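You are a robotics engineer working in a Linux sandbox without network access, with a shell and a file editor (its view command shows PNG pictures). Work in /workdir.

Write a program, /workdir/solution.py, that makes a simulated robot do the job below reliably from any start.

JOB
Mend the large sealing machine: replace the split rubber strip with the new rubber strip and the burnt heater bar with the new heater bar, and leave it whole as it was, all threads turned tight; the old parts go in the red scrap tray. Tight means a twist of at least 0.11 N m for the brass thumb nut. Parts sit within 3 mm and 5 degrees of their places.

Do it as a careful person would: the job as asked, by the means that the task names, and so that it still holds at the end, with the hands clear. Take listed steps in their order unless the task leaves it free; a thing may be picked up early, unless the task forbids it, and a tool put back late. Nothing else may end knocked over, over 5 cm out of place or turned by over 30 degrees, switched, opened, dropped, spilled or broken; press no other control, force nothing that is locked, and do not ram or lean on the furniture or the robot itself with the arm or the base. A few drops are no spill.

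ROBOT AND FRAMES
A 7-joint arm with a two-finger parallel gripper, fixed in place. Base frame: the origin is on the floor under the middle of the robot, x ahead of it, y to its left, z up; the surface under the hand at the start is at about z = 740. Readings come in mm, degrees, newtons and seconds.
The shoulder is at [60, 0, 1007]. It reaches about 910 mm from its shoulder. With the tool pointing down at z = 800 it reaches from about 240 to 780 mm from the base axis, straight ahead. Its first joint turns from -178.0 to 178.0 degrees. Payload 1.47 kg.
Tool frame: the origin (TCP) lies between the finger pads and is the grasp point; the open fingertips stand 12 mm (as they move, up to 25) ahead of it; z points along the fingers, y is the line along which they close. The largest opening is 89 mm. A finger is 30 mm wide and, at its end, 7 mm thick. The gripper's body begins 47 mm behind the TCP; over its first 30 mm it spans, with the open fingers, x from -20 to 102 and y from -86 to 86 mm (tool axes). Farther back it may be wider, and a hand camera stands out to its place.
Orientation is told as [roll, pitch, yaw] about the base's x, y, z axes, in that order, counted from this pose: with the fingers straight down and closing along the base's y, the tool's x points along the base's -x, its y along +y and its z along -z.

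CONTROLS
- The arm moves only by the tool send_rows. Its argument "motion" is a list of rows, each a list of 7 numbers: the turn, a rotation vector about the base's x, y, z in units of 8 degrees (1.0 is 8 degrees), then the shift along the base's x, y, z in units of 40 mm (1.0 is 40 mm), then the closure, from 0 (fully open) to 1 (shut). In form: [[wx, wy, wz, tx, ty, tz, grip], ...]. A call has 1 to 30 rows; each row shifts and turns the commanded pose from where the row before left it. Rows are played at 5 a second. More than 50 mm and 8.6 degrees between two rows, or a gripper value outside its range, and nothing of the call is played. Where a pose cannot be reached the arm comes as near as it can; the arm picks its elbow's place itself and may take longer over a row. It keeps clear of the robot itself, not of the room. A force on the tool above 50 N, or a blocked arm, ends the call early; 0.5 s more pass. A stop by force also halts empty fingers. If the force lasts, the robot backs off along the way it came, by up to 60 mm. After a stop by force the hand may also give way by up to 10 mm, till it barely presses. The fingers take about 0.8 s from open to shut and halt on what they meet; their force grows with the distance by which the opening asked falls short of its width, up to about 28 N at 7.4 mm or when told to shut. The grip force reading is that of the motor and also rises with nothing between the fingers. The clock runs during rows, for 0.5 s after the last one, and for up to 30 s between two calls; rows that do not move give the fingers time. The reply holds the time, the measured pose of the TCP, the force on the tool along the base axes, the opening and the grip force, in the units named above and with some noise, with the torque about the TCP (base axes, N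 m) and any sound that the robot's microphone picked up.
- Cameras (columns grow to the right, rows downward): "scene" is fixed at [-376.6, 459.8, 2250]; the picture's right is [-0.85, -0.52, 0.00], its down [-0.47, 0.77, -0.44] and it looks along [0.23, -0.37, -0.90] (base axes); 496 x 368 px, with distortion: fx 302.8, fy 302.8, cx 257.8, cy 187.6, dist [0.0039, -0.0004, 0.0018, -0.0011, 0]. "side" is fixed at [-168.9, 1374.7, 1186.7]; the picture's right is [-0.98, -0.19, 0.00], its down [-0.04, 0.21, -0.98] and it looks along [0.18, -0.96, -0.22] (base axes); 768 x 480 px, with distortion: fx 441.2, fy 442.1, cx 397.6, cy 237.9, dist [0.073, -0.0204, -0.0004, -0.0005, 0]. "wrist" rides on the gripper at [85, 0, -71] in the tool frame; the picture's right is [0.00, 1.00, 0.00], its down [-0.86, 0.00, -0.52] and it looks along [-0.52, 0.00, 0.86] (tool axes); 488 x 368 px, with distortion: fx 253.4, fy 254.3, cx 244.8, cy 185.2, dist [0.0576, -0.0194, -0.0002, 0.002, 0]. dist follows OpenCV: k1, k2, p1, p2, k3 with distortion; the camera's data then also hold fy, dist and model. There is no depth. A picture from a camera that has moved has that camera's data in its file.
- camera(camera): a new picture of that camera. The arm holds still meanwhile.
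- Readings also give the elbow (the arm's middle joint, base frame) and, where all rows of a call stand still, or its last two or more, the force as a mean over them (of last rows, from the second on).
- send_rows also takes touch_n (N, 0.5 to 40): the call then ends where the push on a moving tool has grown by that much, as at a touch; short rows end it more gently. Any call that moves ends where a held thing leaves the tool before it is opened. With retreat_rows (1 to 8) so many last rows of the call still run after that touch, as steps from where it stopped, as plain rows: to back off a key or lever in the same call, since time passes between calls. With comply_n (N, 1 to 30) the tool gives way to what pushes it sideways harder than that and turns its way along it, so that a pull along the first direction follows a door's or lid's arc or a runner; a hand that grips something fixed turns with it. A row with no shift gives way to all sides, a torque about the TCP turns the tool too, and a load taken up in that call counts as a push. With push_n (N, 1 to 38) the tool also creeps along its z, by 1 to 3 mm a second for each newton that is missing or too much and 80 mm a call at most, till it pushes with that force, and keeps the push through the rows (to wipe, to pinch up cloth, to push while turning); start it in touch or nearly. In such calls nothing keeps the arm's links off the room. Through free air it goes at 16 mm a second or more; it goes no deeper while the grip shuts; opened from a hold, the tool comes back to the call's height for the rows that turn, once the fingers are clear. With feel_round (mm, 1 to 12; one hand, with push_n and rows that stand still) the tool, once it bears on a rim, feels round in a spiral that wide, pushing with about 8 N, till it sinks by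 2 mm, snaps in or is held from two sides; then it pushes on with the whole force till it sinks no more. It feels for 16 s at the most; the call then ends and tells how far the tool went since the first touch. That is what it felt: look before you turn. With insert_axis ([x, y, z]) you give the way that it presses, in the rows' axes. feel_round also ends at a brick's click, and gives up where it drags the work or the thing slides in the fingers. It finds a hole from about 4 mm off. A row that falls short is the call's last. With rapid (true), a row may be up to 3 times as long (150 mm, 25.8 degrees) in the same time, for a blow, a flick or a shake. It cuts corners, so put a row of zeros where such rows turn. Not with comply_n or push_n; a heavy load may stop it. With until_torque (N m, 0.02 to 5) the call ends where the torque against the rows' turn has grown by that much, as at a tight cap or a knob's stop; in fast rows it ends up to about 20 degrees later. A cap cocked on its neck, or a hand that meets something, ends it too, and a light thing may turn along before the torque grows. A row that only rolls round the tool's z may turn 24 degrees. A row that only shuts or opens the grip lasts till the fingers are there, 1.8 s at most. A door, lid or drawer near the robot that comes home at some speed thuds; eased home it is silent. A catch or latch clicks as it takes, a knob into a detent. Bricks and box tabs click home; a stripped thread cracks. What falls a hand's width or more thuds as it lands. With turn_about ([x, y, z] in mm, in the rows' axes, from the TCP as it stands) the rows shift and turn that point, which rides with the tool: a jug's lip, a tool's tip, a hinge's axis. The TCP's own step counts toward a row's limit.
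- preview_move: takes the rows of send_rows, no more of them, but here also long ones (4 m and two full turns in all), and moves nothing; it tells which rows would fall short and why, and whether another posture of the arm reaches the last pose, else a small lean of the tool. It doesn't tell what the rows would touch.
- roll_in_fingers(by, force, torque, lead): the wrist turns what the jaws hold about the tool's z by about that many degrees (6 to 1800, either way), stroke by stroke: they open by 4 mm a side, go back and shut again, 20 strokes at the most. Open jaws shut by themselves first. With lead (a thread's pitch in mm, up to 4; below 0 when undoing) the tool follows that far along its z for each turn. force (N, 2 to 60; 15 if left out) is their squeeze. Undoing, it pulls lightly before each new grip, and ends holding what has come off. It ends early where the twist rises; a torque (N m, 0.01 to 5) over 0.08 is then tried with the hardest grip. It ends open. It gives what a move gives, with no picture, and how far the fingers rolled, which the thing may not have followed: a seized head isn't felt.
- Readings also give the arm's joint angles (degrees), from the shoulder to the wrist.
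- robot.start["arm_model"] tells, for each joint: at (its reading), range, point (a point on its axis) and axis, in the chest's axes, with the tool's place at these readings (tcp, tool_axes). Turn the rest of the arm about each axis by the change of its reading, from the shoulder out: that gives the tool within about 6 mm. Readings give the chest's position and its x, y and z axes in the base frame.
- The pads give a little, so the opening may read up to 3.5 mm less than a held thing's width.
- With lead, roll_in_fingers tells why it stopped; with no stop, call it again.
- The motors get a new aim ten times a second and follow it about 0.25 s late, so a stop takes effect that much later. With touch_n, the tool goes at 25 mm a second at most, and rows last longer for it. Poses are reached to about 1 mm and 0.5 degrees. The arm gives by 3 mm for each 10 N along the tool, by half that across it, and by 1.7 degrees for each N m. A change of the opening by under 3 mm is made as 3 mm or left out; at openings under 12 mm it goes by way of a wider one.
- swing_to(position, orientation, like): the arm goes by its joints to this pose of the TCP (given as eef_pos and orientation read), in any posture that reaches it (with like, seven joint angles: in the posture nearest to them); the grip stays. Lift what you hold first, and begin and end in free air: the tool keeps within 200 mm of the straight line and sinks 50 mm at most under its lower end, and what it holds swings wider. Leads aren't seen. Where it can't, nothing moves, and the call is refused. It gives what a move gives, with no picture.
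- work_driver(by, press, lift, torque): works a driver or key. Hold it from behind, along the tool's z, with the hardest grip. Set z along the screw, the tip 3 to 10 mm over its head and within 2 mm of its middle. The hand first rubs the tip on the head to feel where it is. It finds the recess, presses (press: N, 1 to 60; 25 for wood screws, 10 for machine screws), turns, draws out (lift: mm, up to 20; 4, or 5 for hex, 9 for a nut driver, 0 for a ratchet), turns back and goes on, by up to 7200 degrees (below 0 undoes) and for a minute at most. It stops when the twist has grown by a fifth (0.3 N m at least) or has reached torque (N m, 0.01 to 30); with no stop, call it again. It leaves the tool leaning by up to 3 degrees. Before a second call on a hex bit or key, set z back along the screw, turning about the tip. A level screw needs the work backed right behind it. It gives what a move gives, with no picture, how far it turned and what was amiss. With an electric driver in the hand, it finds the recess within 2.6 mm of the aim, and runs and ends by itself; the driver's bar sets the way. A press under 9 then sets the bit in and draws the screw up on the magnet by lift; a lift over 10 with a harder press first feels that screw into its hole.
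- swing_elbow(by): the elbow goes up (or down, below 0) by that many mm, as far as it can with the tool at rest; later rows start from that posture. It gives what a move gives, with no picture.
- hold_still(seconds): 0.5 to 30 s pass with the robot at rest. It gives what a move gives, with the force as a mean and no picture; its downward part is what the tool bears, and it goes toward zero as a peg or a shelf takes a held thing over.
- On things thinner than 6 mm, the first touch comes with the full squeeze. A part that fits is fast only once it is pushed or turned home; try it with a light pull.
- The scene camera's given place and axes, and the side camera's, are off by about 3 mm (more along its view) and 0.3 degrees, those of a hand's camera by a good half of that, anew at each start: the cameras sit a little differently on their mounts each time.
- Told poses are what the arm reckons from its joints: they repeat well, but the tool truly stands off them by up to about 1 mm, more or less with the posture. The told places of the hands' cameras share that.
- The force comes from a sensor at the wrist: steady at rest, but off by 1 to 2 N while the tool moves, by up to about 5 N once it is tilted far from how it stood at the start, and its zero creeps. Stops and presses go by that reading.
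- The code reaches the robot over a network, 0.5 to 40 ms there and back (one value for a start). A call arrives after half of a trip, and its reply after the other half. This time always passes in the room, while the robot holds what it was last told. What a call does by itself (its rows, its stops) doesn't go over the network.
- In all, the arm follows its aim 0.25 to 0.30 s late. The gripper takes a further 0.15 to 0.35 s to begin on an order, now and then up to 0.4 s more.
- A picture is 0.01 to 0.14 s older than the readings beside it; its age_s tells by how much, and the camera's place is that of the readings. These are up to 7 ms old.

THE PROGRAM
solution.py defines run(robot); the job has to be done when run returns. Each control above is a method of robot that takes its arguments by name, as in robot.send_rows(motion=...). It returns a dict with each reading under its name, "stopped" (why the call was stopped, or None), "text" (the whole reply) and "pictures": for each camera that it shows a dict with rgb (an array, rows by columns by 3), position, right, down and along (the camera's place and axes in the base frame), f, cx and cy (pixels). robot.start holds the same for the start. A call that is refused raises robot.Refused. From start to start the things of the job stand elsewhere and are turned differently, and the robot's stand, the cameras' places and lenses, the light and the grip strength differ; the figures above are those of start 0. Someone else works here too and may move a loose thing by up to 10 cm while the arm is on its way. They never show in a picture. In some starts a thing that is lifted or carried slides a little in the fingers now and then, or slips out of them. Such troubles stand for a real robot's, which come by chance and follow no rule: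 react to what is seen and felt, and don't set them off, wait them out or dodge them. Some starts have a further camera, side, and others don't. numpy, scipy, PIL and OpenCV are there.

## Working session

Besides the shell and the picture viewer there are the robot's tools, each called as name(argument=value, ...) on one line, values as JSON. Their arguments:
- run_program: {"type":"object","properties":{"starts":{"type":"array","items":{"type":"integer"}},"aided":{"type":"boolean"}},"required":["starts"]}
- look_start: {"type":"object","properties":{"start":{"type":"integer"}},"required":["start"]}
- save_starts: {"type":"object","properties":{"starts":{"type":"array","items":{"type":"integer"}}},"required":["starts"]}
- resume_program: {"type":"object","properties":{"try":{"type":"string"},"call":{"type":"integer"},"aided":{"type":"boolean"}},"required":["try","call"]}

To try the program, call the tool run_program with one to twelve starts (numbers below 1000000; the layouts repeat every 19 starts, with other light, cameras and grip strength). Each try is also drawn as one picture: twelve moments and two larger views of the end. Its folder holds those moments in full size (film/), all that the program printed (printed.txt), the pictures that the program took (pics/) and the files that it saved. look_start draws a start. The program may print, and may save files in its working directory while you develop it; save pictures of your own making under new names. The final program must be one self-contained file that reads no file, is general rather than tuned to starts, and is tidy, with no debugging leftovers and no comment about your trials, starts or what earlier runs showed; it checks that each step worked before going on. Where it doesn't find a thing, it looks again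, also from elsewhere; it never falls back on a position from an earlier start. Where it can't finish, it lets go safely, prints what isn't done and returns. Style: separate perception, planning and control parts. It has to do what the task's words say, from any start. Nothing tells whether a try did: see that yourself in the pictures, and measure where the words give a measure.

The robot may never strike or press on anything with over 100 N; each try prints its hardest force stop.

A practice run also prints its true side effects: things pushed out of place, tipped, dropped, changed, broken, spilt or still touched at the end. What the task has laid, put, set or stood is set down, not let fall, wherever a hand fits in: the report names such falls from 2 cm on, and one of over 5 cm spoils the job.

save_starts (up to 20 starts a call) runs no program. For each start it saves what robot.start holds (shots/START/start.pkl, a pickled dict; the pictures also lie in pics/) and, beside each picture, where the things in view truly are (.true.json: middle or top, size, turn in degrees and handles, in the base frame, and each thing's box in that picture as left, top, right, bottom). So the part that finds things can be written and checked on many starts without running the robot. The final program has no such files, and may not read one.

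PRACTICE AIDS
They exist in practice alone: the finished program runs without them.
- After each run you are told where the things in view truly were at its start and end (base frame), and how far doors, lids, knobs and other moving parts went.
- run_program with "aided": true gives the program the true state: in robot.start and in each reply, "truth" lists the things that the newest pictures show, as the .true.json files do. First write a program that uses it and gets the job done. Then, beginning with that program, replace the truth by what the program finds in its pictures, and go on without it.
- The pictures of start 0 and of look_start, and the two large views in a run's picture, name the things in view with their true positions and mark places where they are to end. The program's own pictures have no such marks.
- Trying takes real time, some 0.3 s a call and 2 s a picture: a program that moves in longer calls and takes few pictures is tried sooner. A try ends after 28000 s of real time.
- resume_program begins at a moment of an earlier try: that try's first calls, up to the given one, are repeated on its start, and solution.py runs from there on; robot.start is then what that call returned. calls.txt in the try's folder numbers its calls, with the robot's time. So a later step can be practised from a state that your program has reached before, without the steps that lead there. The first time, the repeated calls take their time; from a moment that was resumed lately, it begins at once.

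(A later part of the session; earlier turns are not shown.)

```bash
cd /workdir; cat src/d_planning.py src/e_control.py
```

```text
# ---------------------------------------------------------------- planning

WRIST_BACK, WRIST_ASIDE, LONGEST_STRETCH = 247.0, 76.0, 641.0
WRIST_RANGE = 160.0
CAMERA_AHEAD, CAMERA_BACK = 85.0, 71.0
CARRY_LEVEL, HOVER = TABLE + 52.0, 44.0
TIP_ROLL, MOST_PITCH = 61.5, 65.0
RIGHTING_U, NUT_PLAY = 123.0, 5.0
STROKE = 280.0
FINGER_PROFILE = ((0, 0), (3.5, 0), (7, 0), (10, 7.5), (12.5, 7.5))
ANY_OFFSET, GRIP_DEPTH = (0, 25, 50, 70, 88), 7.5


def hand(position, yaw, lean=STILL):
    return Pose(np.array(position, float), turn(lean) @ turn(UP * yaw) @ DOWNWARD)


def lean_of(tool):
    axis = np.cross(-UP, tool.axes[:, 2])
    sine = np.linalg.norm(axis)
    return axis * np.degrees(np.arctan2(sine, -tool.axes[2, 2])) / max(sine, 1e-9)


def yaw_of(tool):
    """The tool's yaw, counted so that the wrist never passes its stop between two such values."""
    facing = azimuth(tool.origin)
    return facing - (facing - heading(-turn(-lean_of(tool)) @ tool.axes[:, 0])) % 360


def mid_yaw(point):
    """The yaw at which the wrist is in the middle of its range."""
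    return azimuth(point) - 180


def wrist_turn(tool):
    return abs(yaw_of(tool) - mid_yaw(tool.origin))


def stretch(tool):
    """The distance from the shoulder to the wrist."""
    flange = tool.point(0, 0, -WRIST_BACK) - SHOULDER
    aside = flange - tool.axes[:, 2] * (flange @ tool.axes[:, 2])
    return np.linalg.norm(flange - WRIST_ASIDE * aside / np.linalg.norm(aside))


def feasible(tool):
    return stretch(tool) <= LONGEST_STRETCH and wrist_turn(tool) <= WRIST_RANGE


def viewpoint(position, yaw):
    """An upright hand as near to that position and yaw as the arm allows."""
    middle = mid_yaw(position)
    tool = hand(position, middle + np.clip(wrap(yaw - middle), -WRIST_RANGE, WRIST_RANGE))
    while stretch(tool) > LONGEST_STRETCH:
        tool = tool.shifted(2 * unit(middle))
    return tool


def square_yaws(pose, point):
    """The four yaws square to a thing, the easiest for the wrist first."""
    middle = mid_yaw(point)
    return sorted((middle + wrap(pose.yaw + k - middle) for k in range(0, 360, 90)), key=lambda yaw: abs(yaw - middle))


def screwing_yaws(machine, point, way):
    """The wrist's first and last yaw for turning a nut, anticlockwise for way 1; the one at which the nut is
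    free of its thread is square to the machine."""
    middle = mid_yaw(point)
    square = max(yaw for yaw in square_yaws(machine, point) if yaw < middle + WRIST_RANGE - 8)
    return (middle - STROKE / 2, square)[::way]


def survey_poses(radius, azimuths):
    return [hand(at(SHOULDER + radius * unit(a), TABLE + 340), a - 90) for a in azimuths]


def overview(centre, height, side=1):
    """A hand that shows the surroundings of a point, looking across the way from the robot to it."""
    yaw = azimuth(centre) - 90 * side
    return viewpoint(centre - 40 * unit(azimuth(centre)) + 50 * unit(yaw) + UP * height, yaw)


def end_views(thing, tool):
    """Hands that show the profile of a long thing's ends, the nearer turn first."""
    reach = thing.shape.size[0] / 2 - 15
    hands = [viewpoint(thing.pose.point(end * reach, 0, 66), thing.pose.yaw + 90 - 90 * end) for end in (1, -1)]
    return sorted(hands, key=lambda other: abs(yaw_of(other) - yaw_of(tool)))


def side_views(pose, height, tool):
    """Hands that show a whole long thing from either side, with the camera that high; the nearer turn first."""
    centre = at(pose.origin, TABLE + DECK + height - CAMERA_BACK)
    hands = [viewpoint(centre + (CAMERA_AHEAD - 0.3 * height) * unit(yaw), yaw)
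             for yaw in (pose.yaw + 90, pose.yaw - 90)]
    return sorted(hands, key=lambda other: abs(yaw_of(other) - yaw_of(tool)))


def grip_views(thing, grip):
    """Hands turned as for a grip: with the camera straight over the thing's end, and over the grip itself."""
    side = np.sign(grip.axes[:, 0] @ thing.pose.axes[:, 0])
    over_end = thing.pose.point(side * (thing.shape.size[0] / 2 - CAMERA_AHEAD + 8))
    return [viewpoint(at(over_end, max(over_end[2], thing.pose.origin[2]) + 75), yaw_of(grip)), grip.raised(HOVER)]


def hand_on(pose, side, offset, rise):
    """The hand across a long thing, its camera towards the given end and its TCP that far over the underside."""
    return Pose(pose.point(side * offset, 0, rise), pose.axes @ np.diag([side, -side, -1.0]))


def grip_on(thing, side, offset, depth):
    """A grip with the fingertips that far below the thing's top, leaning only as far as reach demands."""
    middle = thing.pose.moved(w=thing.shape.size[2] - depth)
    for lean in sorted(range(-20, 21), key=abs):
        grip = hand_on(middle.moved(roll=lean), side, offset, FINGERTIP)
        if feasible(grip) and feasible(grip.raised(55)):
            return grip
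    return None


def clearance(points, solids):
    """How near the points come to the nearest of the solids, each a box with a pose and a size."""
    def gap(pose, size):
        u, v, w = pose.local(points).T
        return np.max([abs(u) - size[0] / 2, abs(v) - size[1] / 2, w - size[2]], 0).min()
    return min(gap(*solid) for solid in solids)


def room(tool, opening, solids):
    """The clearance of the fingers at that opening."""
    points = [[x, side * (opening / 2 + y), FINGERTIP - z]
              for x in range(-15, 16, 3) for side in (1, -1) for y, z in FINGER_PROFILE]
    return clearance(tool.place(np.array(points)), solids)


def snags_beside(grip, opening):
    """Solids that stand for whatever the fingers have met on their way to a grip."""
    return [(Pose.flat(grip.point(0, side * (opening / 2 + 8), FINGERTIP), grip.yaw), (20, 3, 9)) for side in ENDS]


def best_grip(thing, solids, offsets=ANY_OFFSET, depth=GRIP_DEPTH, sides=ENDS):
    """The hand and its opening: roomy above all, then upright, at an early offset and easy on the wrist."""
    options = []
    for rank, offset in enumerate(offsets):
        for grip in filter(None, (grip_on(thing, side, offset, depth) for side in sides)):
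            for play in (14, 9, 5) if thing.rough else (8, 4):
                opening = thing.shape.size[1] + play
                crowding = np.clip(2 - room(grip, opening, solids), 0, 4)
                cost = 20 * crowding + 30 * abs(grip.axes[2, 1]) + 12 * rank - play + wrist_turn(grip) / 200
                options.append((cost, grip, opening))
    return min(options, key=lambda option: option[0])[1:] if options else None


def best_push(thing, solids):
    """The hand low behind a thing's end, where it ends the shortest push that leaves room for a grip, and its
    opening: shut, or open so that one finger alone goes into a narrow gap."""
    length, width, _ = thing.shape.size
    body = thing.pose.place(block(np.linspace(-length / 2, length / 2, 50), (-width / 4, width / 4), (2,)))
    fingers = [(0, aside) for aside in sorted(range(-9, 10), key=abs)]
    fingers += [(30, side * (18.5 + aside)) for aside in sorted(range(-5, 6), key=abs) for side in ENDS]

    def lane_room(option):
        opening, lane = option
        return min(1.5, *(room(tool, opening, solids) if feasible(tool) else 0 for tool in lane))

    for depth, distance, way, side in product((11.5, 8.0, 4.5), range(20, 161, 20), ENDS, ENDS):
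        ahead = way * thing.pose.axes[:, 0]
        start = grip_on(thing, side, -way * side * (length / 2 + 22), depth)
        choice = best_grip(replace(thing, pose=thing.pose.moved(way * distance)), solids)
        if start and choice and room(*choice, solids) > 1.9 and clearance(body + ahead * distance, solids) > -1:
            opening, lane = max(((gap, [start.moved(v=aside).shifted(ahead * u) for u in range(0, distance + 21, 20)])
                                 for gap, aside in fingers), key=lane_room)
            if lane_room((opening, lane)) > 0.4:
                return lane[0], lane[-1], opening
    return None


def squared(thing, tool):
    """A thing's pose in the tool frame once the pads have closed on it."""
    half = thing.shape.size[2] / 2
    middle = thing.pose.moved(w=half).within(tool)
    side = np.sign(middle.axes[0, 0])
    return Pose(middle.origin * (1, 0, 1) + UP * half, np.diag([side, -side, -1.0]))


def hand_for(target, held):
    """The hand that brings a thing, held in that pose, to its target."""
    return ORIGIN.within(held).carried(target)


def easier_way(target, held, tool):
    """The target or its half turn, whichever the wrist reaches with less turning."""
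    def effort(way):
        goal = hand_for(way, held)
        return not feasible(goal), abs(yaw_of(goal) - yaw_of(tool))
    return min((target, target.moved(yaw=180)), key=effort)


def route(start, goal, height, turning_spot):
    """Waypoints up to a safe height, across and down; a large turn is made over the given spot."""
    if span(start.origin, goal.origin) < 6 and abs(yaw_of(goal) - yaw_of(start)) < 4:
        return [goal]
    up, over = (pose.at_height(max(pose.origin[2], height)) for pose in (start, goal))
    if abs(yaw_of(goal) - yaw_of(start)) < 30:
        return [up, over, goal]
    spot, middle = at(turning_spot, max(height, min(up.origin[2], over.origin[2]))), mid_yaw(turning_spot)
    turns = [hand(spot, np.clip(yaw_of(pose), middle - WRIST_RANGE, middle + WRIST_RANGE)) for pose in (start, goal)]
    return [up, *turns, over, goal]


def over_tray(tray, point, margin=0.0):
    u, v, _ = tray.local(point)
    return abs(u) < TRAY_SIZE[0] / 2 + margin and abs(v) < TRAY_SIZE[1] / 2 + margin


def ends_of(thing):
    return thing.pose.place(np.outer((0.5, -0.5), (thing.shape.size[0], 0, 0)))


def lies_in(tray, thing):
    return all(over_tray(tray, end, -2) and end[2] < tray.origin[2] + TRAY_SIZE[2] - 8 for end in ends_of(thing))


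def over_machine(machine, point, margin=0.0, far_edge=MACHINE_V[1]):
    u, v, _ = machine.local(point)
    return abs(u) < MACHINE_LENGTH / 2 + margin and MACHINE_V[0] - margin < v < far_edge + margin


def tray_frame(tray, machine):
    """The tray's frame with u away from the robot, and the sign of v on the side away from the machine."""
    frame = tray if tray.axes[:, 0] @ (tray.origin - SHOULDER) > 0 else tray.moved(yaw=180)
    return frame, -np.sign(frame.local(machine.point(0, HINGE_V))[1])


def scrap_place(tray, machine, aside):
    frame, away = tray_frame(tray, machine)
    return frame.moved(v=away * aside, w=TRAY_FLOOR)


def staging_place(tray, machine):
    """A place across the tray's rims and beside the scrap in it, with u away from the machine."""
    frame, away = tray_frame(tray, machine)
    return frame.moved(70, 26 * away, TRAY_SIZE[2], yaw=90 * away)


def tipping_hand(place, back, held, height):
    """The hand rolled down towards the robot, with the middle of the held thing just over the place."""
    upright = hand_on(place, 1, 0, 0)
    axes = turn(np.cross(UP, back) * TIP_ROLL) @ upright.axes
    return Pose(place.point(0, 0, 20) - axes @ (held.origin - UP * height / 2), axes)


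def nut_views(point, tool):
    """Hands that show a point at a slant from four sides, the nearer turn first."""
    yaws = [mid_yaw(point) + angle for angle in (-135, -45, 45, 135)]
    hands = [viewpoint(at(point, CARRY_LEVEL + FINGERTIP) - 25 * unit(yaw), yaw) for yaw in yaws]
    return hands if yaw_of(tool) < mid_yaw(point) else hands[::-1]


def nut_holds(pose, machine):
    """The ways to hold a toppled nut: its pose, the middle of the hold, the hand's turn from the one that has
    the camera on the side of the nut's face, the width, and the highest level for the fingertips."""
    head = pose.point(0, 0, HEAD_MIDDLE)
    if pose.tilt > 160:
        for yaw in square_yaws(machine, head):
            pose = Pose.flat(head, yaw).moved(pitch=180).moved(w=-HEAD_MIDDLE)
            yield pose, head, 0, NUT_SIZE[1], head[2] + 1.5
            yield pose, head, 90, NUT_COLLAR, pose.origin[2] - 4
        return
    for angle in (0, 180):
        yield pose, head, angle, NUT_SIZE[1], head[2] + NUT_HEAD / 2 * abs(pose.axes[2, 2]) - 3.2
    if abs(pose.tilt - 90) < 15:
        for angle in (90, -90):
            yield pose, pose.point(0, 0, NUT_SIZE[2] / 2), angle, NUT_SIZE[2], pose.origin[2] + 2


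def best_nut_grip(pose, machine, solids):
    """The hand, the width and the held pose for a toppled nut: roomy above all, then fit to right it, then deep."""
    options = []
    for lying, middle, angle, width, level in nut_holds(pose, machine):
        yaw = heading(lying.axes[:, 1]) + 90 + angle
        for offset, deeper in product((-9, 0, 9), (0, 1, 2)):
            grip = hand(at(middle, level - deeper + FINGERTIP) + offset * unit(yaw), yaw)
            if feasible(grip):
                crowding = np.clip(1.5 - room(grip, width + NUT_PLAY, solids), 0, 4)
                cost = 20 * crowding + (0 if angle == 0 and offset < 0 else 15 + abs(offset) / 9) - deeper
                options.append((cost, grip, width, lying.within(grip)))
    return min(options, key=lambda option: option[0])[1:] if options else None


def righting_hands(machine, held):
    """The upright hand and the pitched one that lay a held nut down nearer to upright, beyond the strip's end.

    A nut rests on its face, on its side, on both its rims or on its collar; it goes from each to the next, and
    one that is not held so that it can be pitched is only laid down with its face to the strip.
    """
    end = max(ENDS, key=lambda end: -end * machine.axes[:, 0] @ (machine.origin - SHOULDER))
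    inward = heading(-end * machine.axes[:, 0])
    spot = machine.point(end * RIGHTING_U, GROOVE_V, DECK)
    lying = held.carried(hand(STILL, 180))
    turned = heading(lying.axes[:, 1]) - 90
    upright = viewpoint(spot + UP * 70, inward + 180 - turned)
    rest = 0 if lying.tilt < 72 else 50 if lying.tilt < 125 else 90
    pitch = min(lying.tilt - rest, MOST_PITCH) * (abs(wrap(turned)) < 1 and held.point(0, 0, HEAD_MIDDLE)[0] < -5)
    tool = upright.moved(pitch=pitch)
    nut = held.carried(tool)
    return upright, tool.shifted(spot - at(nut.point(0, 0, NUT_SIZE[2] / 2), nut.place(NUT_RIMS)[:, 2].min()))


def dither(step, count):
    """Offsets to try in turn: none, then round a widening spiral."""
    return [step * np.sqrt(max(k - 1, 0) / 1.5) * unit(137.5 * k) for k in range(count)]


# ---------------------------------------------------------------- control

ROW_SHIFT, ROW_TURN, ROW_ROLL, MOST_ROWS = 40.0, 8.0, 23.9, 30
REST = (STILL, STILL)


class Trouble(Exception):
    """Something went wrong that another attempt may mend."""


class Arm:
    """Moves, grips and looks, and keeps track of what the fingers hold."""

    def __init__(self, robot):
        self.robot, self.state = robot, robot.start
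        self.opening = FULL_OPENING
        self.mount = np.zeros(6)
        self.sounds = ""
        self.load, self.held = None, None

    @property
    def tool(self):
        axes = Rotation.from_euler("xyz", self.state["orientation"], degrees=True).as_matrix() @ DOWNWARD
        return Pose(np.array(self.state["eef_pos"], float), axes)

    @property
    def z(self):
        return self.state["eef_pos"][2]

    @property
    def twist(self):
        """The torque with which a held thing resists being turned clockwise."""
        return self.state["ft_torque"][2]

    def play(self, steps, **stops):
        """Plays (turn, shift) steps and tells whether one of the given stops ended them."""
        closure = float(np.clip(1 - self.opening / FULL_OPENING, 0, 1))
        rows = [[*map(float, spin / ROW_TURN), *map(float, shift / ROW_SHIFT), closure] for spin, shift in steps]
        for first in range(0, len(rows), MOST_ROWS):
            self.state = self.robot.send_rows(motion=rows[first:first + MOST_ROWS], **stops)
            self.sounds += str(self.state.get("heard", ""))
            if self.load and self.state["width"] < 5:
                fallen = self.forget_load()
                fallen.lost = True
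                raise Trouble(f"the {fallen.name} slipped from the fingers")
            if self.state["stopped"]:
                if not {"touch_n", "until_torque"} & set(stops):
                    raise Trouble(f"the arm was stopped: {self.state['stopped']}")
                return True
        return False

    def follow(self, waypoints, step=ROW_SHIFT, **stops):
        steps, start = [], self.tool
        for goal in waypoints:
            shift, yaw, lean = goal.origin - start.origin, yaw_of(start), lean_of(start)
            more_yaw, more_lean = yaw_of(goal) - yaw, lean_of(goal) - lean
            count = max(np.linalg.norm(shift) / step, (abs(more_yaw) + np.linalg.norm(more_lean)) / ROW_TURN)
            count = max(int(np.ceil(count)), 1)
            axes = [hand(STILL, yaw + more_yaw * t, lean + more_lean * t).axes for t in np.linspace(0, 1, count + 1)]
            steps += [(Rotation.from_matrix(b @ a.T).as_rotvec(degrees=True), shift / count)
                      for a, b in zip(axes, axes[1:])] + [REST]
            start = goal
        return self.play(steps, **stops)

    def move(self, goal, step=ROW_SHIFT):
        """Goes straight to a pose, once more if what the arm had given way leaves it short."""
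        for _ in range(2):
            self.follow([goal], step)
            if np.linalg.norm(self.tool.origin - goal.origin) < 1.5:
                break

    def settle(self, goal, marks, tolerance):
        """Comes down to a pose until the marks (in the tool frame) are within the tolerance of it, level-wise."""
        for attempt in range(8):
            self.follow([goal.raised(3), goal] if attempt else [goal], step=20)
            misses = (self.tool.place(marks) - goal.place(marks))[:, :2]
            if np.linalg.norm(misses, axis=1).max() < tolerance * (1 + attempt / 8):
                break

    def feel(self, rise, force, step=1.0):
        """Moves slowly up or down and tells whether it met a force on the way."""
        count = max(int(np.ceil(abs(rise) / step)), 1)
        return self.play([(STILL, UP * rise / count)] * count + [REST], touch_n=force)

    def lower(self, z, force=2.0, step=1.5):
        return self.feel(z - self.z, force, step)

    def press(self, force, until=None):
        """Presses on from a touch up to a force or a sound, eases off and tells whether the sound came."""
        self.sounds, start, depth = "", self.z, 0.0
        while depth < 30 and self.state["wrist_force"][2] < force and not (until and until in self.sounds):
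            self.play([(STILL, -2 * UP), REST])
            depth += 2
        self.play([(STILL, UP * max(depth - (start - self.z) - 1, 0)), REST])
        return bool(until) and until in self.sounds

    def rub(self, radius, depth):
        """Presses that much deeper and circles on the spot."""
        path = [radius * min(2 * t, 1, 8 * (1 - t)) * unit(1080 * t) for t in np.linspace(0, 1, 28)]
        self.play([(STILL, -depth * UP)] + [(STILL, step) for step in np.diff(path, axis=0)] + [REST])

    def spin(self, angle, rise=0.0, rest=1, **stops):
        """Turns about the vertical, anticlockwise from above."""
        count = max(int(np.ceil(abs(angle) / ROW_ROLL)), 1)
        return self.play([(UP * angle / count, UP * rise / count)] * count + [REST] * rest, **stops)

    def forget_load(self):
        """Takes the load to be where the fingers last had it."""
        load, self.load = self.load, None
        if load:
            load.expect(self.held.carried(self.tool), load.shape)
        return load

    def open(self, opening):
        self.forget_load()
        self.opening = opening
        self.play([REST] * 2)

    def close(self, thing, width=None):
        """Grips a thing, which must have that width, or else be as wide as it is in one of the ways it may lie."""
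        self.opening = 0.0
        self.play([REST] * 2)
        fitting = [shape for shape in (thing.shape, *thing.shapes)
                   if abs(self.state["width"] - (width or shape.size[1])) < 1.7]
        if not fitting:
            self.open(max(self.state["width"], thing.shape.size[1]) + 6)
            thing.lost = thing.loose
            raise Trouble(f"the fingers did not close on the {thing.name} as they should")
        thing.shape = fitting[0]

    def take(self, thing, held):
        self.load, self.held = thing, held
        thing.loose, thing.snags = True, []

    def swing(self, goal):
        """Goes to a pose with the elbow up and the wrist wound as the planning expects."""
        yaw, facing = yaw_of(goal), azimuth(goal.origin)
        self.state = self.robot.swing_to(position=goal.origin.tolist(), orientation=[0.0, 0.0, float(wrap(yaw))],
                                         like=[float(facing), 0, 0, 100, 0, 80, float(facing - yaw - 180)])

    def look(self):
        self.play([REST] * 2)
        picture = self.robot.camera(camera="wrist")["pictures"]["wrist"]
        return View(picture, self.tool, self.state["width"], self.mount)
```

```bash
cd /workdir; sed -n 1,400p src/f_job.py
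```

```text
# ---------------------------------------------------------------- the job

SURVEYS = (survey_poses(470, (75, 50, 25, 0, -20)), survey_poses(560, (-70, -45, -15, 12, 38, 62, 90, 115)))
BENCH_CENTRE, BENCH_RADIUS = np.array([430.0, 180.0, TABLE]), 600.0
GROOVE = Pose.flat((0, GROOVE_V, GROOVE_FLOOR), 0)
RECESS = Pose.flat((0, 0, RECESS_FLOOR), 0)
PARKING_U, PARKING_V = 124.0, 42.0
NUT_RISE, NUT_OPENING, TOPPLED = 38.3, 29.0, 25.0
FAINT, CLEAR = 0.2, 0.37
SNUG, TIGHT, VERY_TIGHT = 0.04, 0.13, 0.27
STRIP_SLOTS, BAR_SLOTS = (-27, -19), (1, 14, 28, -14, -28)


class Bench:
    """Keeps track of the things on the bench and takes the hand safely among them."""

    def __init__(self, arm):
        self.arm, self.rng = arm, np.random.default_rng(0)
        self.machine, self.tray = Thing("machine", (MACHINE,)), Thing("scrap tray", (TRAY,))
        self.new_strip, self.old_strip = Thing("new strip", NEW_STRIP), Thing("split strip", OLD_STRIP)
        self.new_bar, self.old_bar = Thing("new heater bar", NEW_BAR), Thing("burnt heater bar", OLD_BAR)
        self.nuts = {end: Thing("thumb nut", (NUT,)) for end in ENDS}

    def parts_besides(self, thing):
        """The other parts that lie at known places."""
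        parts = (self.new_strip, self.old_strip, self.new_bar, self.old_bar, *self.nuts.values())
        return [part for part in parts if part.pose and not part.lost and part not in (thing, self.arm.load)]

    def solids(self, thing):
        """All that is known to stand on the table besides that thing, as boxes."""
        boxes = [(part.pose, part.shape.size) for part in self.parts_besides(thing)]
        for owner, pieces in ((self.machine, MACHINE_BOXES), (self.tray, TRAY_BOXES)):
            boxes += [(owner.pose.moved(u, v), size) for u, v, *size in pieces]
        return boxes

    def decoys(self, thing):
        """The corners of all that could be taken for a long thing, or for its edges."""
        solids = [(part.pose, part.shape.size) for part in self.parts_besides(thing)]
        solids += [(self.machine.pose.moved(u, v, DECK), (length, width, top - DECK))
                   for u, v, length, width, top in RING_BOXES + SEAT_BOXES]
        return [pose.place(box(size)) for pose, size in solids]

    def travel(self, goal):
        arm = self.arm
        if arm.load:
            height, step = CARRY_LEVEL + arm.held.origin[2], 25.0
        else:
            height, step = CARRY_LEVEL + FINGERTIP, ROW_SHIFT
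        arm.follow(route(arm.tool, goal, height, self.turning_spot(goal.origin)), step)

    def turning_spot(self, goal):
        """A point on the way with room round it for the hand and its load."""
        machine, tray = self.machine.pose, self.tray.pose
        if machine is None:
            return goal
        for point in (goal, self.arm.tool.origin):
            if over_machine(machine, point, far_edge=HINGE_V) or (tray and over_tray(tray, point)):
                return point
        spots = [machine.point(0, HINGE_V / 2)] + ([tray.origin] if tray else [])
        return min(spots, key=lambda spot: span(spot, goal) + span(spot, self.arm.tool.origin))

    def look_from(self, tool):
        self.travel(tool)
        return self.arm.look()

    def look_past_load(self):
        view, arm = self.arm.look(), self.arm
        if arm.load:
            view.hide(arm.held.carried(view.tool).place(box(arm.load.shape.size, margin=3)))
        return view

    def look_for(self, thing):
        """A view with the decoys masked."""
        view = self.look_past_load()
        if thing.shape is not NUT:
            for corners in self.decoys(thing):
                view.hide(corners)
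        return view

    def discover(self):
        """Finds the machine, calibrates the camera on it, and finds the tray and the spares."""
        arm, views = self.arm, []
        arm.move(arm.tool.at_height(max(arm.z, SURVEYS[0][0].origin[2])))
        arm.swing(SURVEYS[0][0])
        for poses in SURVEYS:
            views += [self.look_from(pose) for pose in poses]
            if self.machine.pose is None:
                self.find_machine(views)
            if self.machine.pose is not None:
                missing = [thing for thing in (self.tray, self.new_strip, self.new_bar)
                           if thing.pose is None and not self.spot(thing, views, BENCH_CENTRE, BENCH_RADIUS)]
                if not missing:
                    return
        raise Trouble(f"the {(missing[0] if self.machine.pose else self.machine).name} was not found")

    def find_machine(self, views):
        for score, guess in search(MACHINE, views, TABLE, BENCH_CENTRE, BENCH_RADIUS)[:2]:
            if score < 0.04:
                break
            close = [self.look_from(viewpoint(guess.point(0, 60, 240), guess.yaw))]
            guess = fit(WHOLE_MACHINE, close, guess, RESTING).pose
            for end in ENDS:
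                spot = guess.point(end * STUD_U, 0, 110)
                yaws = sorted(square_yaws(guess, spot)[:3])
                close += [self.look_from(hand(spot, yaw)) for yaw in yaws[::-end]]
            result = calibrate(close, guess)
            if result.good:
                self.machine.expect(result.pose)
                self.old_strip.expect(GROOVE.carried(result.pose))
                self.old_bar.expect(RECESS.carried(result.pose))
                for end, nut in self.nuts.items():
                    nut.expect(result.pose.moved(end * STUD_U, 0, DECK))
                return
            self.arm.mount[:] = 0

    def spot(self, thing, views, centre, radius):
        """Searches the views for a thing that lies flat on the table, or for a nut there or on the machine."""
        others, machine = self.parts_besides(thing), self.machine.pose

        def allowed(on_deck, pose):
            return (over_machine(machine, pose.origin) == on_deck
                    and all(span(pose.origin, other.pose.origin) > 10 for other in others))

        if thing.shape is not NUT:
            return thing.spot(views, TABLE, centre, radius, partial(allowed, False))
        guesses = [guess for on_deck, level in ((True, machine.origin[2] + DECK), (False, TABLE))
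                   for guess in search(NUT, views, level, centre, radius, partial(allowed, on_deck))]
        return any(self.trace_nut(thing, pose) for _, pose in sorted(guesses, key=lambda guess: -guess[0])[:3])

    def trace_nut(self, nut, guess):
        """Looks from all round how a nut lies at about that place, and tells whether it is there."""
        self.arm.move(self.arm.tool.at_height(max(self.arm.z, CARRY_LEVEL + FINGERTIP)))
        self.arm.open(60)
        views = [self.look_from(tool) for tool in nut_views(guess.origin, self.arm.tool)]
        pose = NutTracer(views, guess, self.solids(nut)).find(self.rng)
        if pose is None or any(span(pose.origin, other.pose.origin) < 10
                               for other in self.parts_besides(nut) if other.shape is NUT):
            return False
        if pose.tilt > TOPPLED:
            nut.expect(pose, rough=True)
        else:
            nut.expect(Pose.flat(pose.point(0, 0, HEAD_MIDDLE) - UP * HEAD_MIDDLE, 0))
        return True

    def find(self, thing):
        """Looks for a thing round where it last was, from two sides, then all over the bench."""
        if thing.loose and thing.shape.paint:
            return self.trace(thing)
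        centre, views = at(thing.pose.origin, TABLE), []
        for side in (1, 1, -1):
            self.travel(overview(centre, 220, side))
            if self.spot(thing, [self.look_for(thing)], centre, 200):
                return
            self.arm.play([REST] * 8)
        for poses in SURVEYS:
            for pose in poses:
                self.travel(pose)
                views.append(self.look_for(thing))
            if self.spot(thing, views, BENCH_CENTRE, BENCH_RADIUS):
                return
        raise Trouble(f"the {thing.name} was not found")

    def trace(self, thing):
        """Finds a long thing that has gone astray: from afar, where it was lost or elsewhere, and then from near."""
        def look(guess, height, reach, rounds):
            views = [self.look_from(tool) for tool in side_views(guess, height, self.arm.tool)]
            tracer = Tracer(thing.shape, views, self.solids(thing), self.decoys(thing))
            return tracer.find(guess, reach, rounds, self.rng)

        last = Pose.flat(thing.pose.origin, thing.pose.yaw)
        for place in (last, last.moved(yaw=90), self.machine.pose.moved(v=HINGE_V), self.tray.pose):
            score, pose = look(place, 300, 180, 8)
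            for _ in range(2):
                if score < FAINT:
                    break
                rough = Pose.flat(pose.origin, pose.yaw)
                score, pose = look(rough, 180, 65, 2)
                if score > CLEAR and span(pose.origin, rough.origin) < 25 and abs(wrap(pose.yaw - rough.yaw, 180)) < 10:
                    thing.expect(pose, rough=True)
                    return
        raise Trouble(f"the {thing.name} was not found")

    def stays(self, thing, tool):
        """Looks whether a thing is about where it was thought to be, and finds it if it is not."""
        self.travel(tool)
        shift = thing.follow(self.look_for(thing))
        if shift == np.inf:
            self.find(thing)
        return shift < MOVED

    def confirm(self, thing, viewpoints):
        """Looks at a thing from the poses that viewpoints gives for it until it is seen at rest from all."""
        if thing.lost:
            self.find(thing)
        for _ in range(4):
            if thing.rough or all(self.stays(thing, tool) for tool in viewpoints()):
                return
        raise Trouble(f"the {thing.name} was not seen at rest")

    def in_tray(self, thing):
        """Looks whether an old part lies in the tray, and finds it if it is not where it was left."""
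        tray = self.tray
        self.confirm(tray, lambda: side_views(tray.pose, 220, self.arm.tool)[:1])
        if thing.lost or not lies_in(tray.pose, thing) or not hides_tray(thing, self.arm.look()):
            self.find(thing)
        return lies_in(tray.pose, thing)

    def machine_here(self, view):
        """The machine's pose as this view shows it, which takes in the arm's own errors here."""
        for part in self.parts_besides(None):
            if part.shape is NUT:
                view.hide(part.pose.place(box(NUT_SIZE)))
        result = fit(MACHINE, [view], self.machine.pose, UNMOVED, reach=5.0)
        if result.good and result.pose.gap(self.machine.pose, MACHINE_LENGTH) < STIRRED:
            return result.pose
        self.refind_machine()
        raise Trouble("the machine was not where it had been")

    def refind_machine(self):
        old = self.machine.pose
        self.travel(overview(old.point(0, HINGE_V), 260))
        view = self.look_past_load()
        for _, guess in search(MACHINE, [view], old.origin[2], old.origin, 150)[:1]:
            views = [view]
            for end in ENDS:
                spot = guess.point(end * STUD_U, 0, 110)
                self.travel(hand(spot, square_yaws(guess, spot)[0]))
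                views.append(self.look_past_load())
            result = fit(MACHINE, views, guess, SHIMMED)
            if result.good:
                self.machine.expect(result.pose)


class Job:
    """The steps of the repair. Each can be begun again after a trouble, from wherever that left things."""

    def __init__(self, robot):
        self.arm = Arm(robot)
        self.bench = Bench(self.arm)
        self.deck_error = 0.0
        self.free_twists = []

    def steps(self):
        bench = self.bench
        return [("find the machine, the spares and the tray", bench.discover),
                ("scrap the split strip", lambda: self.scrap(bench.old_strip, self.pry_out_strip, STRIP_SLOTS)),
                ("put in the new strip", self.fit_strip),
                ("press the new strip home", self.press_strip),
                ("undo the first nut", lambda: self.undo_nut(1)),
                ("undo the second nut", lambda: self.undo_nut(-1)),
                ("scrap the burnt bar", lambda: self.scrap(bench.old_bar, self.lift_out_bar, BAR_SLOTS)),
                ("put in the new bar", self.fit_bar),
                ("bed the new bar in its recess", self.bed_bar),
                ("put back the first nut", lambda: self.start_nut(1)),
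                ("tighten the first nut", lambda: self.tighten_nut(1)),
                ("put back the second nut", lambda: self.start_nut(-1)),
                ("tighten the second nut", lambda: self.tighten_nut(-1)),
                ("see that the split strip is in the tray", lambda: self.check_scrap(bench.old_strip)),
                ("see that the burnt bar is in the tray", lambda: self.check_scrap(bench.old_bar))]

    def persist(self, step, tries=8):
        for left in reversed(range(tries)):
            try:
                return step()
            except Trouble as trouble:
                print(f"Trouble: {trouble}.")
                if not left:
                    raise

    def withdraw(self):
        """Sets down whatever is held and takes the hand clear."""
        arm = self.arm
        if arm.load:
            arm.lower(TABLE + FINGERTIP, step=3.0)
        arm.open(arm.state["width"] + 8)
        aloft = at(SHOULDER + 420 * unit(azimuth(arm.tool.origin)), TABLE + 260)
        self.bench.travel(viewpoint(aloft, yaw_of(arm.tool)))

    # handling

    def reach_down(self, grip, deeper=0.0):
        """Lowers the fingers round a thing, that much deeper if they can, and tells whether their way was free."""
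        arm = self.arm
        slack = 3.5 + arm.opening / 2 * abs(grip.axes[2, 1])
        self.bench.travel(grip.at_height(max(grip.origin[2] + 12, CARRY_LEVEL + FINGERTIP - 10)))
        if not (arm.lower(grip.origin[2] + 10, force=4.0, step=3.0) or arm.lower(grip.origin[2] - deeper)):
            return True
        free = arm.z < grip.origin[2] + slack
        arm.move(arm.tool.raised(0.8 if free else 12))
        return free

    def push_clear(self, thing):
        """Pushes a thing that is hemmed in to where the fingers have room; tells whether there was a way."""
        arm = self.arm
        push = best_push(thing, self.bench.solids(thing) + thing.snags)
        if push is None:
            return False
        start, end, opening = push
        arm.open(opening)
        if self.reach_down(start):
            arm.follow([end.at_height(arm.z)], step=5, touch_n=6.0)
            thing.pose = thing.pose.shifted(at(arm.tool.origin - start.origin, 0))
        arm.move(arm.tool.raised(25))
        thing.lost = True
        return True

    def pick(self, thing, **wishes):
        """Takes up a long thing that lies loose."""
        arm, bench = self.arm, self.bench

        def plan():
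            choice = best_grip(thing, bench.solids(thing) + thing.snags, **wishes)
            if choice is None:
                raise Trouble(f"the {thing.name} is out of reach")
            return choice

        arm.open(26)
        bench.confirm(thing, lambda: grip_views(thing, plan()[0]))
        grip, opening = plan()
        thing.loose, thing.views = True, []
        if room(grip, opening, bench.solids(thing) + thing.snags) < -0.5 and self.push_clear(thing):
            raise Trouble(f"the {thing.name} was hemmed in")
        arm.open(opening)
        if not self.reach_down(grip, deeper=3.0 * thing.rough):
            thing.lost = thing.rough
            thing.snags += snags_beside(grip, opening)
            raise Trouble(f"the fingers met something beside the {thing.name}")
        arm.close(thing)
        arm.take(thing, squared(thing, arm.tool))
        arm.move(arm.tool.raised(12), step=6)

    def set_down(self, goal, force=2.0):
        """Lowers the load from over the hand's goal until it rests, and lets go unless it rests too high."""
        arm = self.arm
        over = arm.tool
        arm.lower(goal.origin[2] - 4, force)
        if arm.z > goal.origin[2] + 7:
            arm.move(over)
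            return False
        thing, level = arm.load, arm.held.carried(goal).origin[2]
        arm.open(thing.shape.size[1] + 7)
        thing.expect(Pose.flat(at(thing.pose.origin, level), thing.pose.yaw), thing.shape)
        arm.move(arm.tool.raised(20))
        return True

    def lay_on_tray(self, place, force):
        """Sets the load down at a place that is given in the tray's frame; tells whether that worked."""
        arm, bench = self.arm, self.bench

        def goal():
            return hand_for(easier_way(place(bench.tray.pose, bench.machine.pose), arm.held, arm.tool), arm.held)

        bench.confirm(bench.tray, lambda: [goal().at_height(CARRY_LEVEL + arm.held.origin[2])])
        bench.travel(goal().raised(22))
        return self.set_down(goal(), force)

    def fetch(self, spare):
        """Takes up a spare upright and by its middle; one that lies awkwardly is first laid across the tray."""
        arm, bench = self.arm, self.bench
        for _ in range(8):
            if arm.load and not self.lay_on_tray(staging_place, 3.0):
                raise Trouble(f"the {spare.name} came down on something")
            arm.open(40)
            bench.confirm(spare, lambda: end_views(spare, arm.tool))
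            if spare.shape.foot and not spare.rough:
                self.tip_over(spare)
                continue
            self.pick(spare)
            if not spare.shape.foot and not spare.rough and abs(arm.held.origin[0]) < 5:
                return
        raise Trouble(f"the {spare.name} could not be taken upright")

    def reach_into_machine(self, seat, thing, opening):
        """Puts the open fingers round the middle of a part in its seat, their tips just over the deck."""
        arm, bench = self.arm, self.bench
        arm.open(opening)
        thing.expect(seat.carried(bench.machine.pose))
        side = min(ENDS, key=lambda side: wrist_turn(hand_on(thing.pose, side, 0, 0)))
        view = bench.look_from(hand_on(thing.pose, side, 60, 85))
        thing.expect(seat.carried(bench.machine_here(view)))
        grip = hand_on(thing.pose, side, 0, DECK - seat.origin[2] + FINGERTIP)
        bench.travel(grip.raised(14))
        self.touch_deck(grip)
        return grip

    def touch_deck(self, grip):
        arm = self.arm
        arm.settle(grip.raised(5), np.zeros((1, 3)), 0.8)
        if not arm.lower(grip.origin[2] - 3) or arm.z > grip.origin[2] + 3:
            raise Trouble("the fingers did not come down on the deck")

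    def sight(self, seat):
        """Tells the hand's pose that puts the load in its seat, from a view of the machine's end."""
        arm, bench = self.arm, self.bench
        target = easier_way(seat.carried(bench.machine.pose), arm.held, arm.tool)
        seat = target.within(bench.machine.pose)
        bench.travel(hand_for(target, arm.held).moved(u=40).at_height(CARRY_LEVEL + arm.held.origin[2]))
        return hand_for(seat.carried(bench.machine_here(bench.look_past_load())), arm.held)
```

```bash
cd /workdir; sed -n 400,770p src/f_job.py
```

```text
        return hand_for(seat.carried(bench.machine_here(bench.look_past_load())), arm.held)

    def touch_beside(self, home, rim, force):
        """Touches the load down beside its seat, where it rests rim higher, and corrects the home's height by that."""
        arm = self.arm
        arm.move(home.moved(v=5).at_height(arm.z), step=20)
        if not arm.lower(home.origin[2] + rim + 5, step=2.5):
            arm.lower(home.origin[2] + rim - 4, force, step=0.7)
        if abs(arm.z - rim - home.origin[2]) > 3.7:
            raise Trouble(f"the {arm.load.name} does not sit square in the fingers")
        return home.at_height(arm.z - rim)

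    def feel_into(self, seat, rim, sink, force):
        """Tries the load on its seat and round about, until it sinks that far below the seat's rim."""
        arm = self.arm
        marks = arm.held.place(np.array([[STUD_U, 0, 0], [-STUD_U, 0, 0]]))
        for attempt, offset in enumerate(dither(0.6, 12)):
            if attempt % 6 == 0:
                home = self.touch_beside(self.sight(seat), rim, force)
            arm.move(arm.tool.at_height(home.origin[2] + rim + 5), step=4)
            arm.settle(home.moved(*offset).raised(rim + 3), marks, 0.4)
            arm.lower(home.origin[2] + rim - sink - 2, force, step=0.7)
            if arm.z < home.origin[2] + rim - sink:
                return home
        raise Trouble(f"the {arm.load.name} did not go into its place")

    def touch_top(self, seat, height, u):
        """Comes down on a part with the shut fingertips and tells how much too high it lies there."""
        arm, bench = self.arm, self.bench
        top = seat.carried(bench.machine.pose).moved(u, 0, height + self.deck_error)
        side = min(ENDS, key=lambda side: abs(yaw_of(hand_on(top, side, 0, 0)) - yaw_of(arm.tool)))
        touch = hand_on(top, side, 0, tip_length(0))
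        arm.move(arm.tool.at_height(max(arm.z, touch.origin[2] + 12)))
        arm.open(0)
        bench.travel(touch.raised(8))
        arm.lower(touch.origin[2] - 3)
        return arm.z - touch.origin[2]

    def scrap(self, thing, take_out, slots):
        arm, bench = self.arm, self.bench
        if not thing.loose:
            take_out()
        elif arm.load is not thing:
            bench.find(thing)
            if lies_in(bench.tray.pose, thing):
                grip, solids = best_grip(thing, bench.solids(thing)), bench.solids(thing) + thing.snags
                slot = scrap_place(bench.tray.pose, bench.machine.pose, slots[0])
                if abs(slot.local(ends_of(thing))[:, 1]).max() < 9 or not grip or room(*grip, solids) < 1:
                    return
            self.pick(thing)
        self.lay_in_slot(slots)

    def lay_in_slot(self, slots):
        if not any(self.lay_on_tray(partial(scrap_place, aside=slot), 4.0) for slot in slots):
            raise Trouble(f"the {self.arm.load.name} came down on something")

    def check_scrap(self, thing):
        """Puts an old part back if it no longer lies in the tray."""
        if self.arm.load is not thing:
            if self.bench.in_tray(thing):
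                return
            self.pick(thing)
        self.lay_in_slot(BAR_SLOTS)

    # the strip

    def pry_out_strip(self):
        """Levers the strip out of its groove over a corner of the fingertips."""
        arm, strip = self.arm, self.bench.old_strip
        grip = self.reach_into_machine(GROOVE, strip, 24)
        self.deck_error = arm.z - grip.origin[2]
        arm.close(strip)
        arm.sounds = ""
        fulcrum = grip.axes @ (-15.0, 0.0, FINGERTIP)
        for _ in range(8):
            arm.play([(grip.axes[:, 1] * 2, STILL)], turn_about=fulcrum.tolist())
            if "pop" in arm.sounds:
                break
        arm.open(24)
        self.touch_deck(grip)
        arm.move(arm.tool.raised(1))
        arm.close(strip)
        held = squared(strip, arm.tool)
        if arm.feel(12, 3.0, step=2.0):
            raise Trouble("the split strip is still fast in its groove")
        arm.take(strip, held)

    def tip_over(self, spare):
        """Gives a spare a quarter turn towards upright, across the tray's rims where the lower finger has room."""
        arm, bench, tray = self.arm, self.bench, self.bench.tray
        arm.open(26)
        bench.confirm(tray, lambda: [overview(tray.pose.origin, 150)])
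        place = staging_place(tray.pose, bench.machine.pose)
        back = -tray_frame(tray.pose, bench.machine.pose)[0].axes[:, 0]
        foot, depth = spare.shape.foot, spare.shape.size[2] - 2.7
        sides = ENDS if foot == 2 else (foot * np.sign(back @ place.axes[:, 1]),)
        solids, wishes = bench.solids(spare) + spare.snags, {"offsets": (0,), "depth": depth, "sides": sides}
        choice = best_grip(spare, solids, **wishes)
        if not choice or room(*choice, solids) < 1:
            self.pick(spare)
            return
        self.pick(spare, **wishes)
        if spare.rough:
            return
        bench.travel(hand_on(place, 1, 0, 55))
        arm.move(tipping_hand(place, back, arm.held, spare.shape.size[2]), step=15)
        arm.lower(arm.z - 18, force=1.5, step=1.0)
        arm.open(spare.shape.size[1] + 5)
        arm.move(arm.tool.shifted(18 * back), step=2)
        arm.move(arm.tool.raised(50))
        arm.move(hand_on(place, 1, 0, 70))
        spare.expect(place.shifted(3 * back))

    def fit_strip(self):
        arm = self.arm
        self.fetch(self.bench.new_strip)
        home = self.feel_into(GROOVE, DECK - GROOVE_FLOOR, 1.3, 2.0)
        arm.lower(home.origin[2] - 3, step=1.0)
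        if not arm.press(32, until="snap"):
            arm.move(home.raised(9), step=4)
            raise Trouble("the new strip did not snap into its groove")
        arm.open(24)

    def press_strip(self):
        errors = []
        for u in (80, -80):
            error = self.touch_top(GROOVE, STRIP_SIZE[2], u)
            before = self.arm.z
            self.arm.press(10 if error < 1.2 else 25)
            errors.append(error + self.arm.z - before)
        if max(map(abs, errors)) > 1.8:
            raise Trouble("the new strip does not lie home")

    # the bar

    def lift_out_bar(self):
        arm, bar = self.arm, self.bench.old_bar
        self.reach_into_machine(RECESS, bar, 22)
        arm.move(arm.tool.raised(2))
        arm.close(bar)
        grip = arm.tool
        arm.take(bar, squared(bar, grip))
        if arm.feel(22, 10.0, step=2.0):
            arm.lower(grip.origin[2])
            arm.open(22)
            bar.loose = False
            raise Trouble("the burnt bar jammed on its studs")

    def fit_bar(self):
        arm = self.arm
        self.fetch(self.bench.new_bar)
        home = self.feel_into(RECESS, STUD_TOP - RECESS_FLOOR, 5.0, 1.2)
        arm.lower(home.origin[2] - 2, force=4.0, step=1.0)
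        arm.open(22)

    def bed_bar(self):
        """Rubs the bar's ends in turn until it has dropped off the rim of its recess."""
        errors = []
        for u in (85, -85) * 4:
            errors.append(self.touch_top(RECESS, BAR_SIZE[2], u))
            if len(errors) > 1 and max(map(abs, errors[-2:])) < 1.1:
                return
            if max(errors[-2:]) >= 1.1:
                self.arm.rub(2.2, 2.5)
        raise Trouble("the new bar does not lie home")

    # the nuts

    def look_at_stud(self, end):
        """The stud's foot on the deck's level, as seen from over it."""
        bench = self.bench
        spot = bench.machine.pose.point(end * STUD_U, 0, 90)
        bench.travel(hand(spot, square_yaws(bench.machine.pose, spot)[0]))
        return bench.machine_here(bench.look_past_load()).moved(end * STUD_U, 0, DECK)

    def grip_nut(self, nut, yaw):
        """Takes a fresh grip on a nut that is on its stud, and tells the torque reading from before it."""
        arm, grip = self.arm, hand(nut.pose.point(0, 0, NUT_RISE), yaw)
        arm.open(NUT_OPENING)
        if span(arm.tool.origin, grip.origin) > 3 or arm.z > grip.origin[2] + 7:
            if not self.reach_down(grip):
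                raise Trouble("the fingers came down on the nut")
        else:
            arm.spin(yaw - yaw_of(arm.tool))
        if np.linalg.norm(arm.tool.origin - grip.origin) > 0.6:
            arm.move(grip)
        self.free_twists.append(arm.twist)
        arm.close(nut)

    def undo_nut(self, end):
        arm, bench, nut = self.arm, self.bench, self.bench.nuts[end]
        if not nut.loose:
            arm.open(NUT_OPENING)
            stud = self.look_at_stud(end)
            first, last = screwing_yaws(stud, stud.origin, 1)
            for _ in range(20):
                nut.expect(stud)
                self.grip_nut(nut, first)
                arm.spin(last - first, rise=NUT_PITCH * (last - first) / 360)
                if not arm.feel(5, 3.0):
                    break
            else:
                raise Trouble("the nut does not come off")
            arm.take(nut, Pose(UP * (NUT_RISE - 4.4), DOWNWARD))
        else:
            self.recover_nut(end)
            self.pick_nut(nut, yaw_of(arm.tool))
        self.park_nut(end)

    def recover_nut(self, end):
        """Finds a nut that has gone astray and, if it lies toppled, stands it up step by step."""
        arm, nut = self.arm, self.bench.nuts[end]
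        for _ in range(8):
            if arm.load and nut.rough:
                self.right_nut(nut)
            elif arm.load:
                self.park_nut(end)
            self.bench.find(nut)
            if not nut.rough:
                return
            self.pick_toppled_nut(nut)
        raise Trouble("the nut could not be stood up")

    def pick_toppled_nut(self, nut):
        arm, bench = self.arm, self.bench
        choice = best_nut_grip(nut.pose, bench.machine.pose, bench.solids(nut) + nut.snags)
        if choice is None:
            raise Trouble("the nut is out of reach")
        grip, width, held = choice
        arm.open(width + NUT_PLAY)
        bench.travel(grip.at_height(CARRY_LEVEL + FINGERTIP))
        arm.settle(grip.raised(18), np.zeros((1, 3)), 0.6)
        if arm.lower(grip.origin[2]):
            arm.move(arm.tool.raised(0.8))
        if arm.z > grip.origin[2] + 3:
            nut.snags += snags_beside(grip, arm.opening)
            raise Trouble("the fingers met something beside the nut")
        arm.close(nut, width)
        arm.take(nut, held.shifted(UP * (arm.z - grip.origin[2])))
        arm.move(arm.tool.raised(20), step=6)

    def right_nut(self, nut):
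        arm = self.arm
        upright, goal = righting_hands(self.bench.machine.pose, arm.held)
        self.bench.travel(upright)
        arm.move(goal.raised(20), step=15)
        arm.settle(goal.raised(5), arm.held.origin[None], 0.8)
        arm.lower(goal.origin[2] - 4, force=1.5, step=1.0)
        arm.open(arm.state["width"] + NUT_PLAY)
        nut.lost = True
        arm.move(arm.tool.raised(30), step=6)
        arm.move(upright)

    def park_nut(self, end):
        arm = self.arm
        spot = self.bench.machine.pose.point(end * PARKING_U, PARKING_V, DECK)
        goal = hand(spot + UP * arm.held.origin[2], yaw_of(arm.tool))
        self.carry_nut(goal)
        if not self.set_down(goal):
            raise Trouble("the nut came down on something")

    def carry_nut(self, goal):
        """Takes the nut over a place, just clear of the studs."""
        arm = self.arm
        height = self.bench.machine.pose.origin[2] + STUD_TOP + arm.held.origin[2] + 4
        if arm.z < height - 1 and arm.feel(height - arm.z, 5.0, step=2.0):
            raise Trouble("the nut caught on something")
        arm.follow([goal.at_height(height)], step=8)

    def pick_nut(self, nut, yaw):
        """Takes up a loose nut; two grips at right angles tell just where it is in the fingers."""
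        arm, bench, rise = self.arm, self.bench, NUT_RISE - 2
        yaw = min(square_yaws(bench.machine.pose, nut.pose.origin), key=lambda square: abs(square - yaw))
        before = yaw - 90 * np.sign(yaw - mid_yaw(nut.pose.origin))
        arm.open(27)
        bench.confirm(nut, lambda: [hand(nut.pose.point(0, 0, rise + 30), before)] * 2)
        if nut.rough:
            raise Trouble("the nut has toppled")
        arm.open(27)
        if not self.reach_down(hand(nut.pose.point(0, 0, rise), before)):
            raise Trouble("the fingers came down on the nut")
        arm.close(nut)
        tool = arm.tool
        centre = nut.pose.origin - tool.axes[:, 1] * tool.local(nut.pose.origin)[1]
        arm.open(27)
        grip = hand(centre + UP * rise, yaw)
        arm.follow([tool.raised(4), grip.raised(4), grip])
        arm.close(nut)
        arm.take(nut, Pose(arm.tool.local(centre) * (1, 0, 1), DOWNWARD))

    def start_nut(self, end):
        """Feels the nut onto its stud and turns it until the thread holds it."""
        arm, nut = self.arm, self.bench.nuts[end]
        if arm.load or nut.lost or nut.rough:
            self.recover_nut(end)
        stud = self.look_at_stud(end)
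        first, last = screwing_yaws(stud, stud.origin, -1)
        self.pick_nut(nut, first)
        top = stud.origin + UP * (STUD_TOP - DECK)
        for offset in dither(0.5, 10):
            goal = hand(top + offset - hand(STILL, first).place(arm.held.origin), first)
            self.carry_nut(goal)
            arm.settle(goal.raised(2), arm.held.origin[None], 0.3)
            arm.lower(goal.origin[2] - 10, force=1.5, step=0.6)
            if arm.z < goal.origin[2] - 4:
                break
        else:
            raise Trouble("the nut did not go over its stud")
        for _ in range(3):
            arm.play([(STILL, -1.2 * UP), REST])
            arm.spin(last - first, rise=NUT_PITCH * (last - first) / 360)
            if arm.feel(4, 2.5, step=0.7):
                arm.open(NUT_OPENING)
                nut.expect(stud)
                return
            arm.spin(first - last)
            arm.lower(goal.origin[2] - 10, force=1.5, step=0.6)
        raise Trouble("the nut did not take on its thread")

    def tighten_nut(self, end):
        """Runs the nut down and turns it on in small steps until the measured twist is well over the one asked."""
        arm, nut = self.arm, self.bench.nuts[end]
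        stud, twists = nut.pose, []
        first = mid_yaw(stud.origin) + STROKE / 2
        for _ in range(16):
            nut.expect(stud)
            self.grip_nut(nut, first)
            while (angle := first - STROKE - yaw_of(arm.tool)) < -10:
                if not twists and not arm.spin(angle, rise=NUT_PITCH * angle / 360, until_torque=0.06):
                    break
                arm.spin(-8)
                twists.append(arm.twist - np.median(self.free_twists[-6:]))
                if len(twists) >= 3 and np.median(twists[-5:]) < SNUG:
                    twists = []
                elif twist := final_twist(twists):
                    arm.open(NUT_OPENING)
                    if abs(self.touch_top(RECESS, NUT_TOP - RECESS_FLOOR, end * STUD_U)) > 1.8:
                        raise Trouble("the nut is not down on the bar")
                    print(f"A nut is tight, at {twist:.2f} N m.")
                    return
        raise Trouble("the nut does not get tight")


def final_twist(twists):
    """The twist that shows a nut to be tight, or None. The readings chatter once the pads slip on the knurl,
    so it is a median; and a nut goes on tightening under slipping pads, so it is not taken early."""
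    for count, window, least in ((5, 5, VERY_TIGHT), (16, 10, TIGHT)):
        if len(twists) >= count and np.median(twists[-window:]) > least:
            return np.median(twists[-window:])
    return None


def run(robot):
    job = Job(robot)
    steps = job.steps()
    try:
        while steps:
            job.persist(steps[0][1])
            steps.pop(0)
    except (Trouble, robot.Refused) as reason:
        print(f"Gave up, as {reason}. Not done: {'; '.join(name for name, _ in steps)}.")
    try:
        job.persist(job.withdraw, tries=3)
    except (Trouble, robot.Refused) as reason:
        print(f"The hand is not clear, as {reason}.")
```

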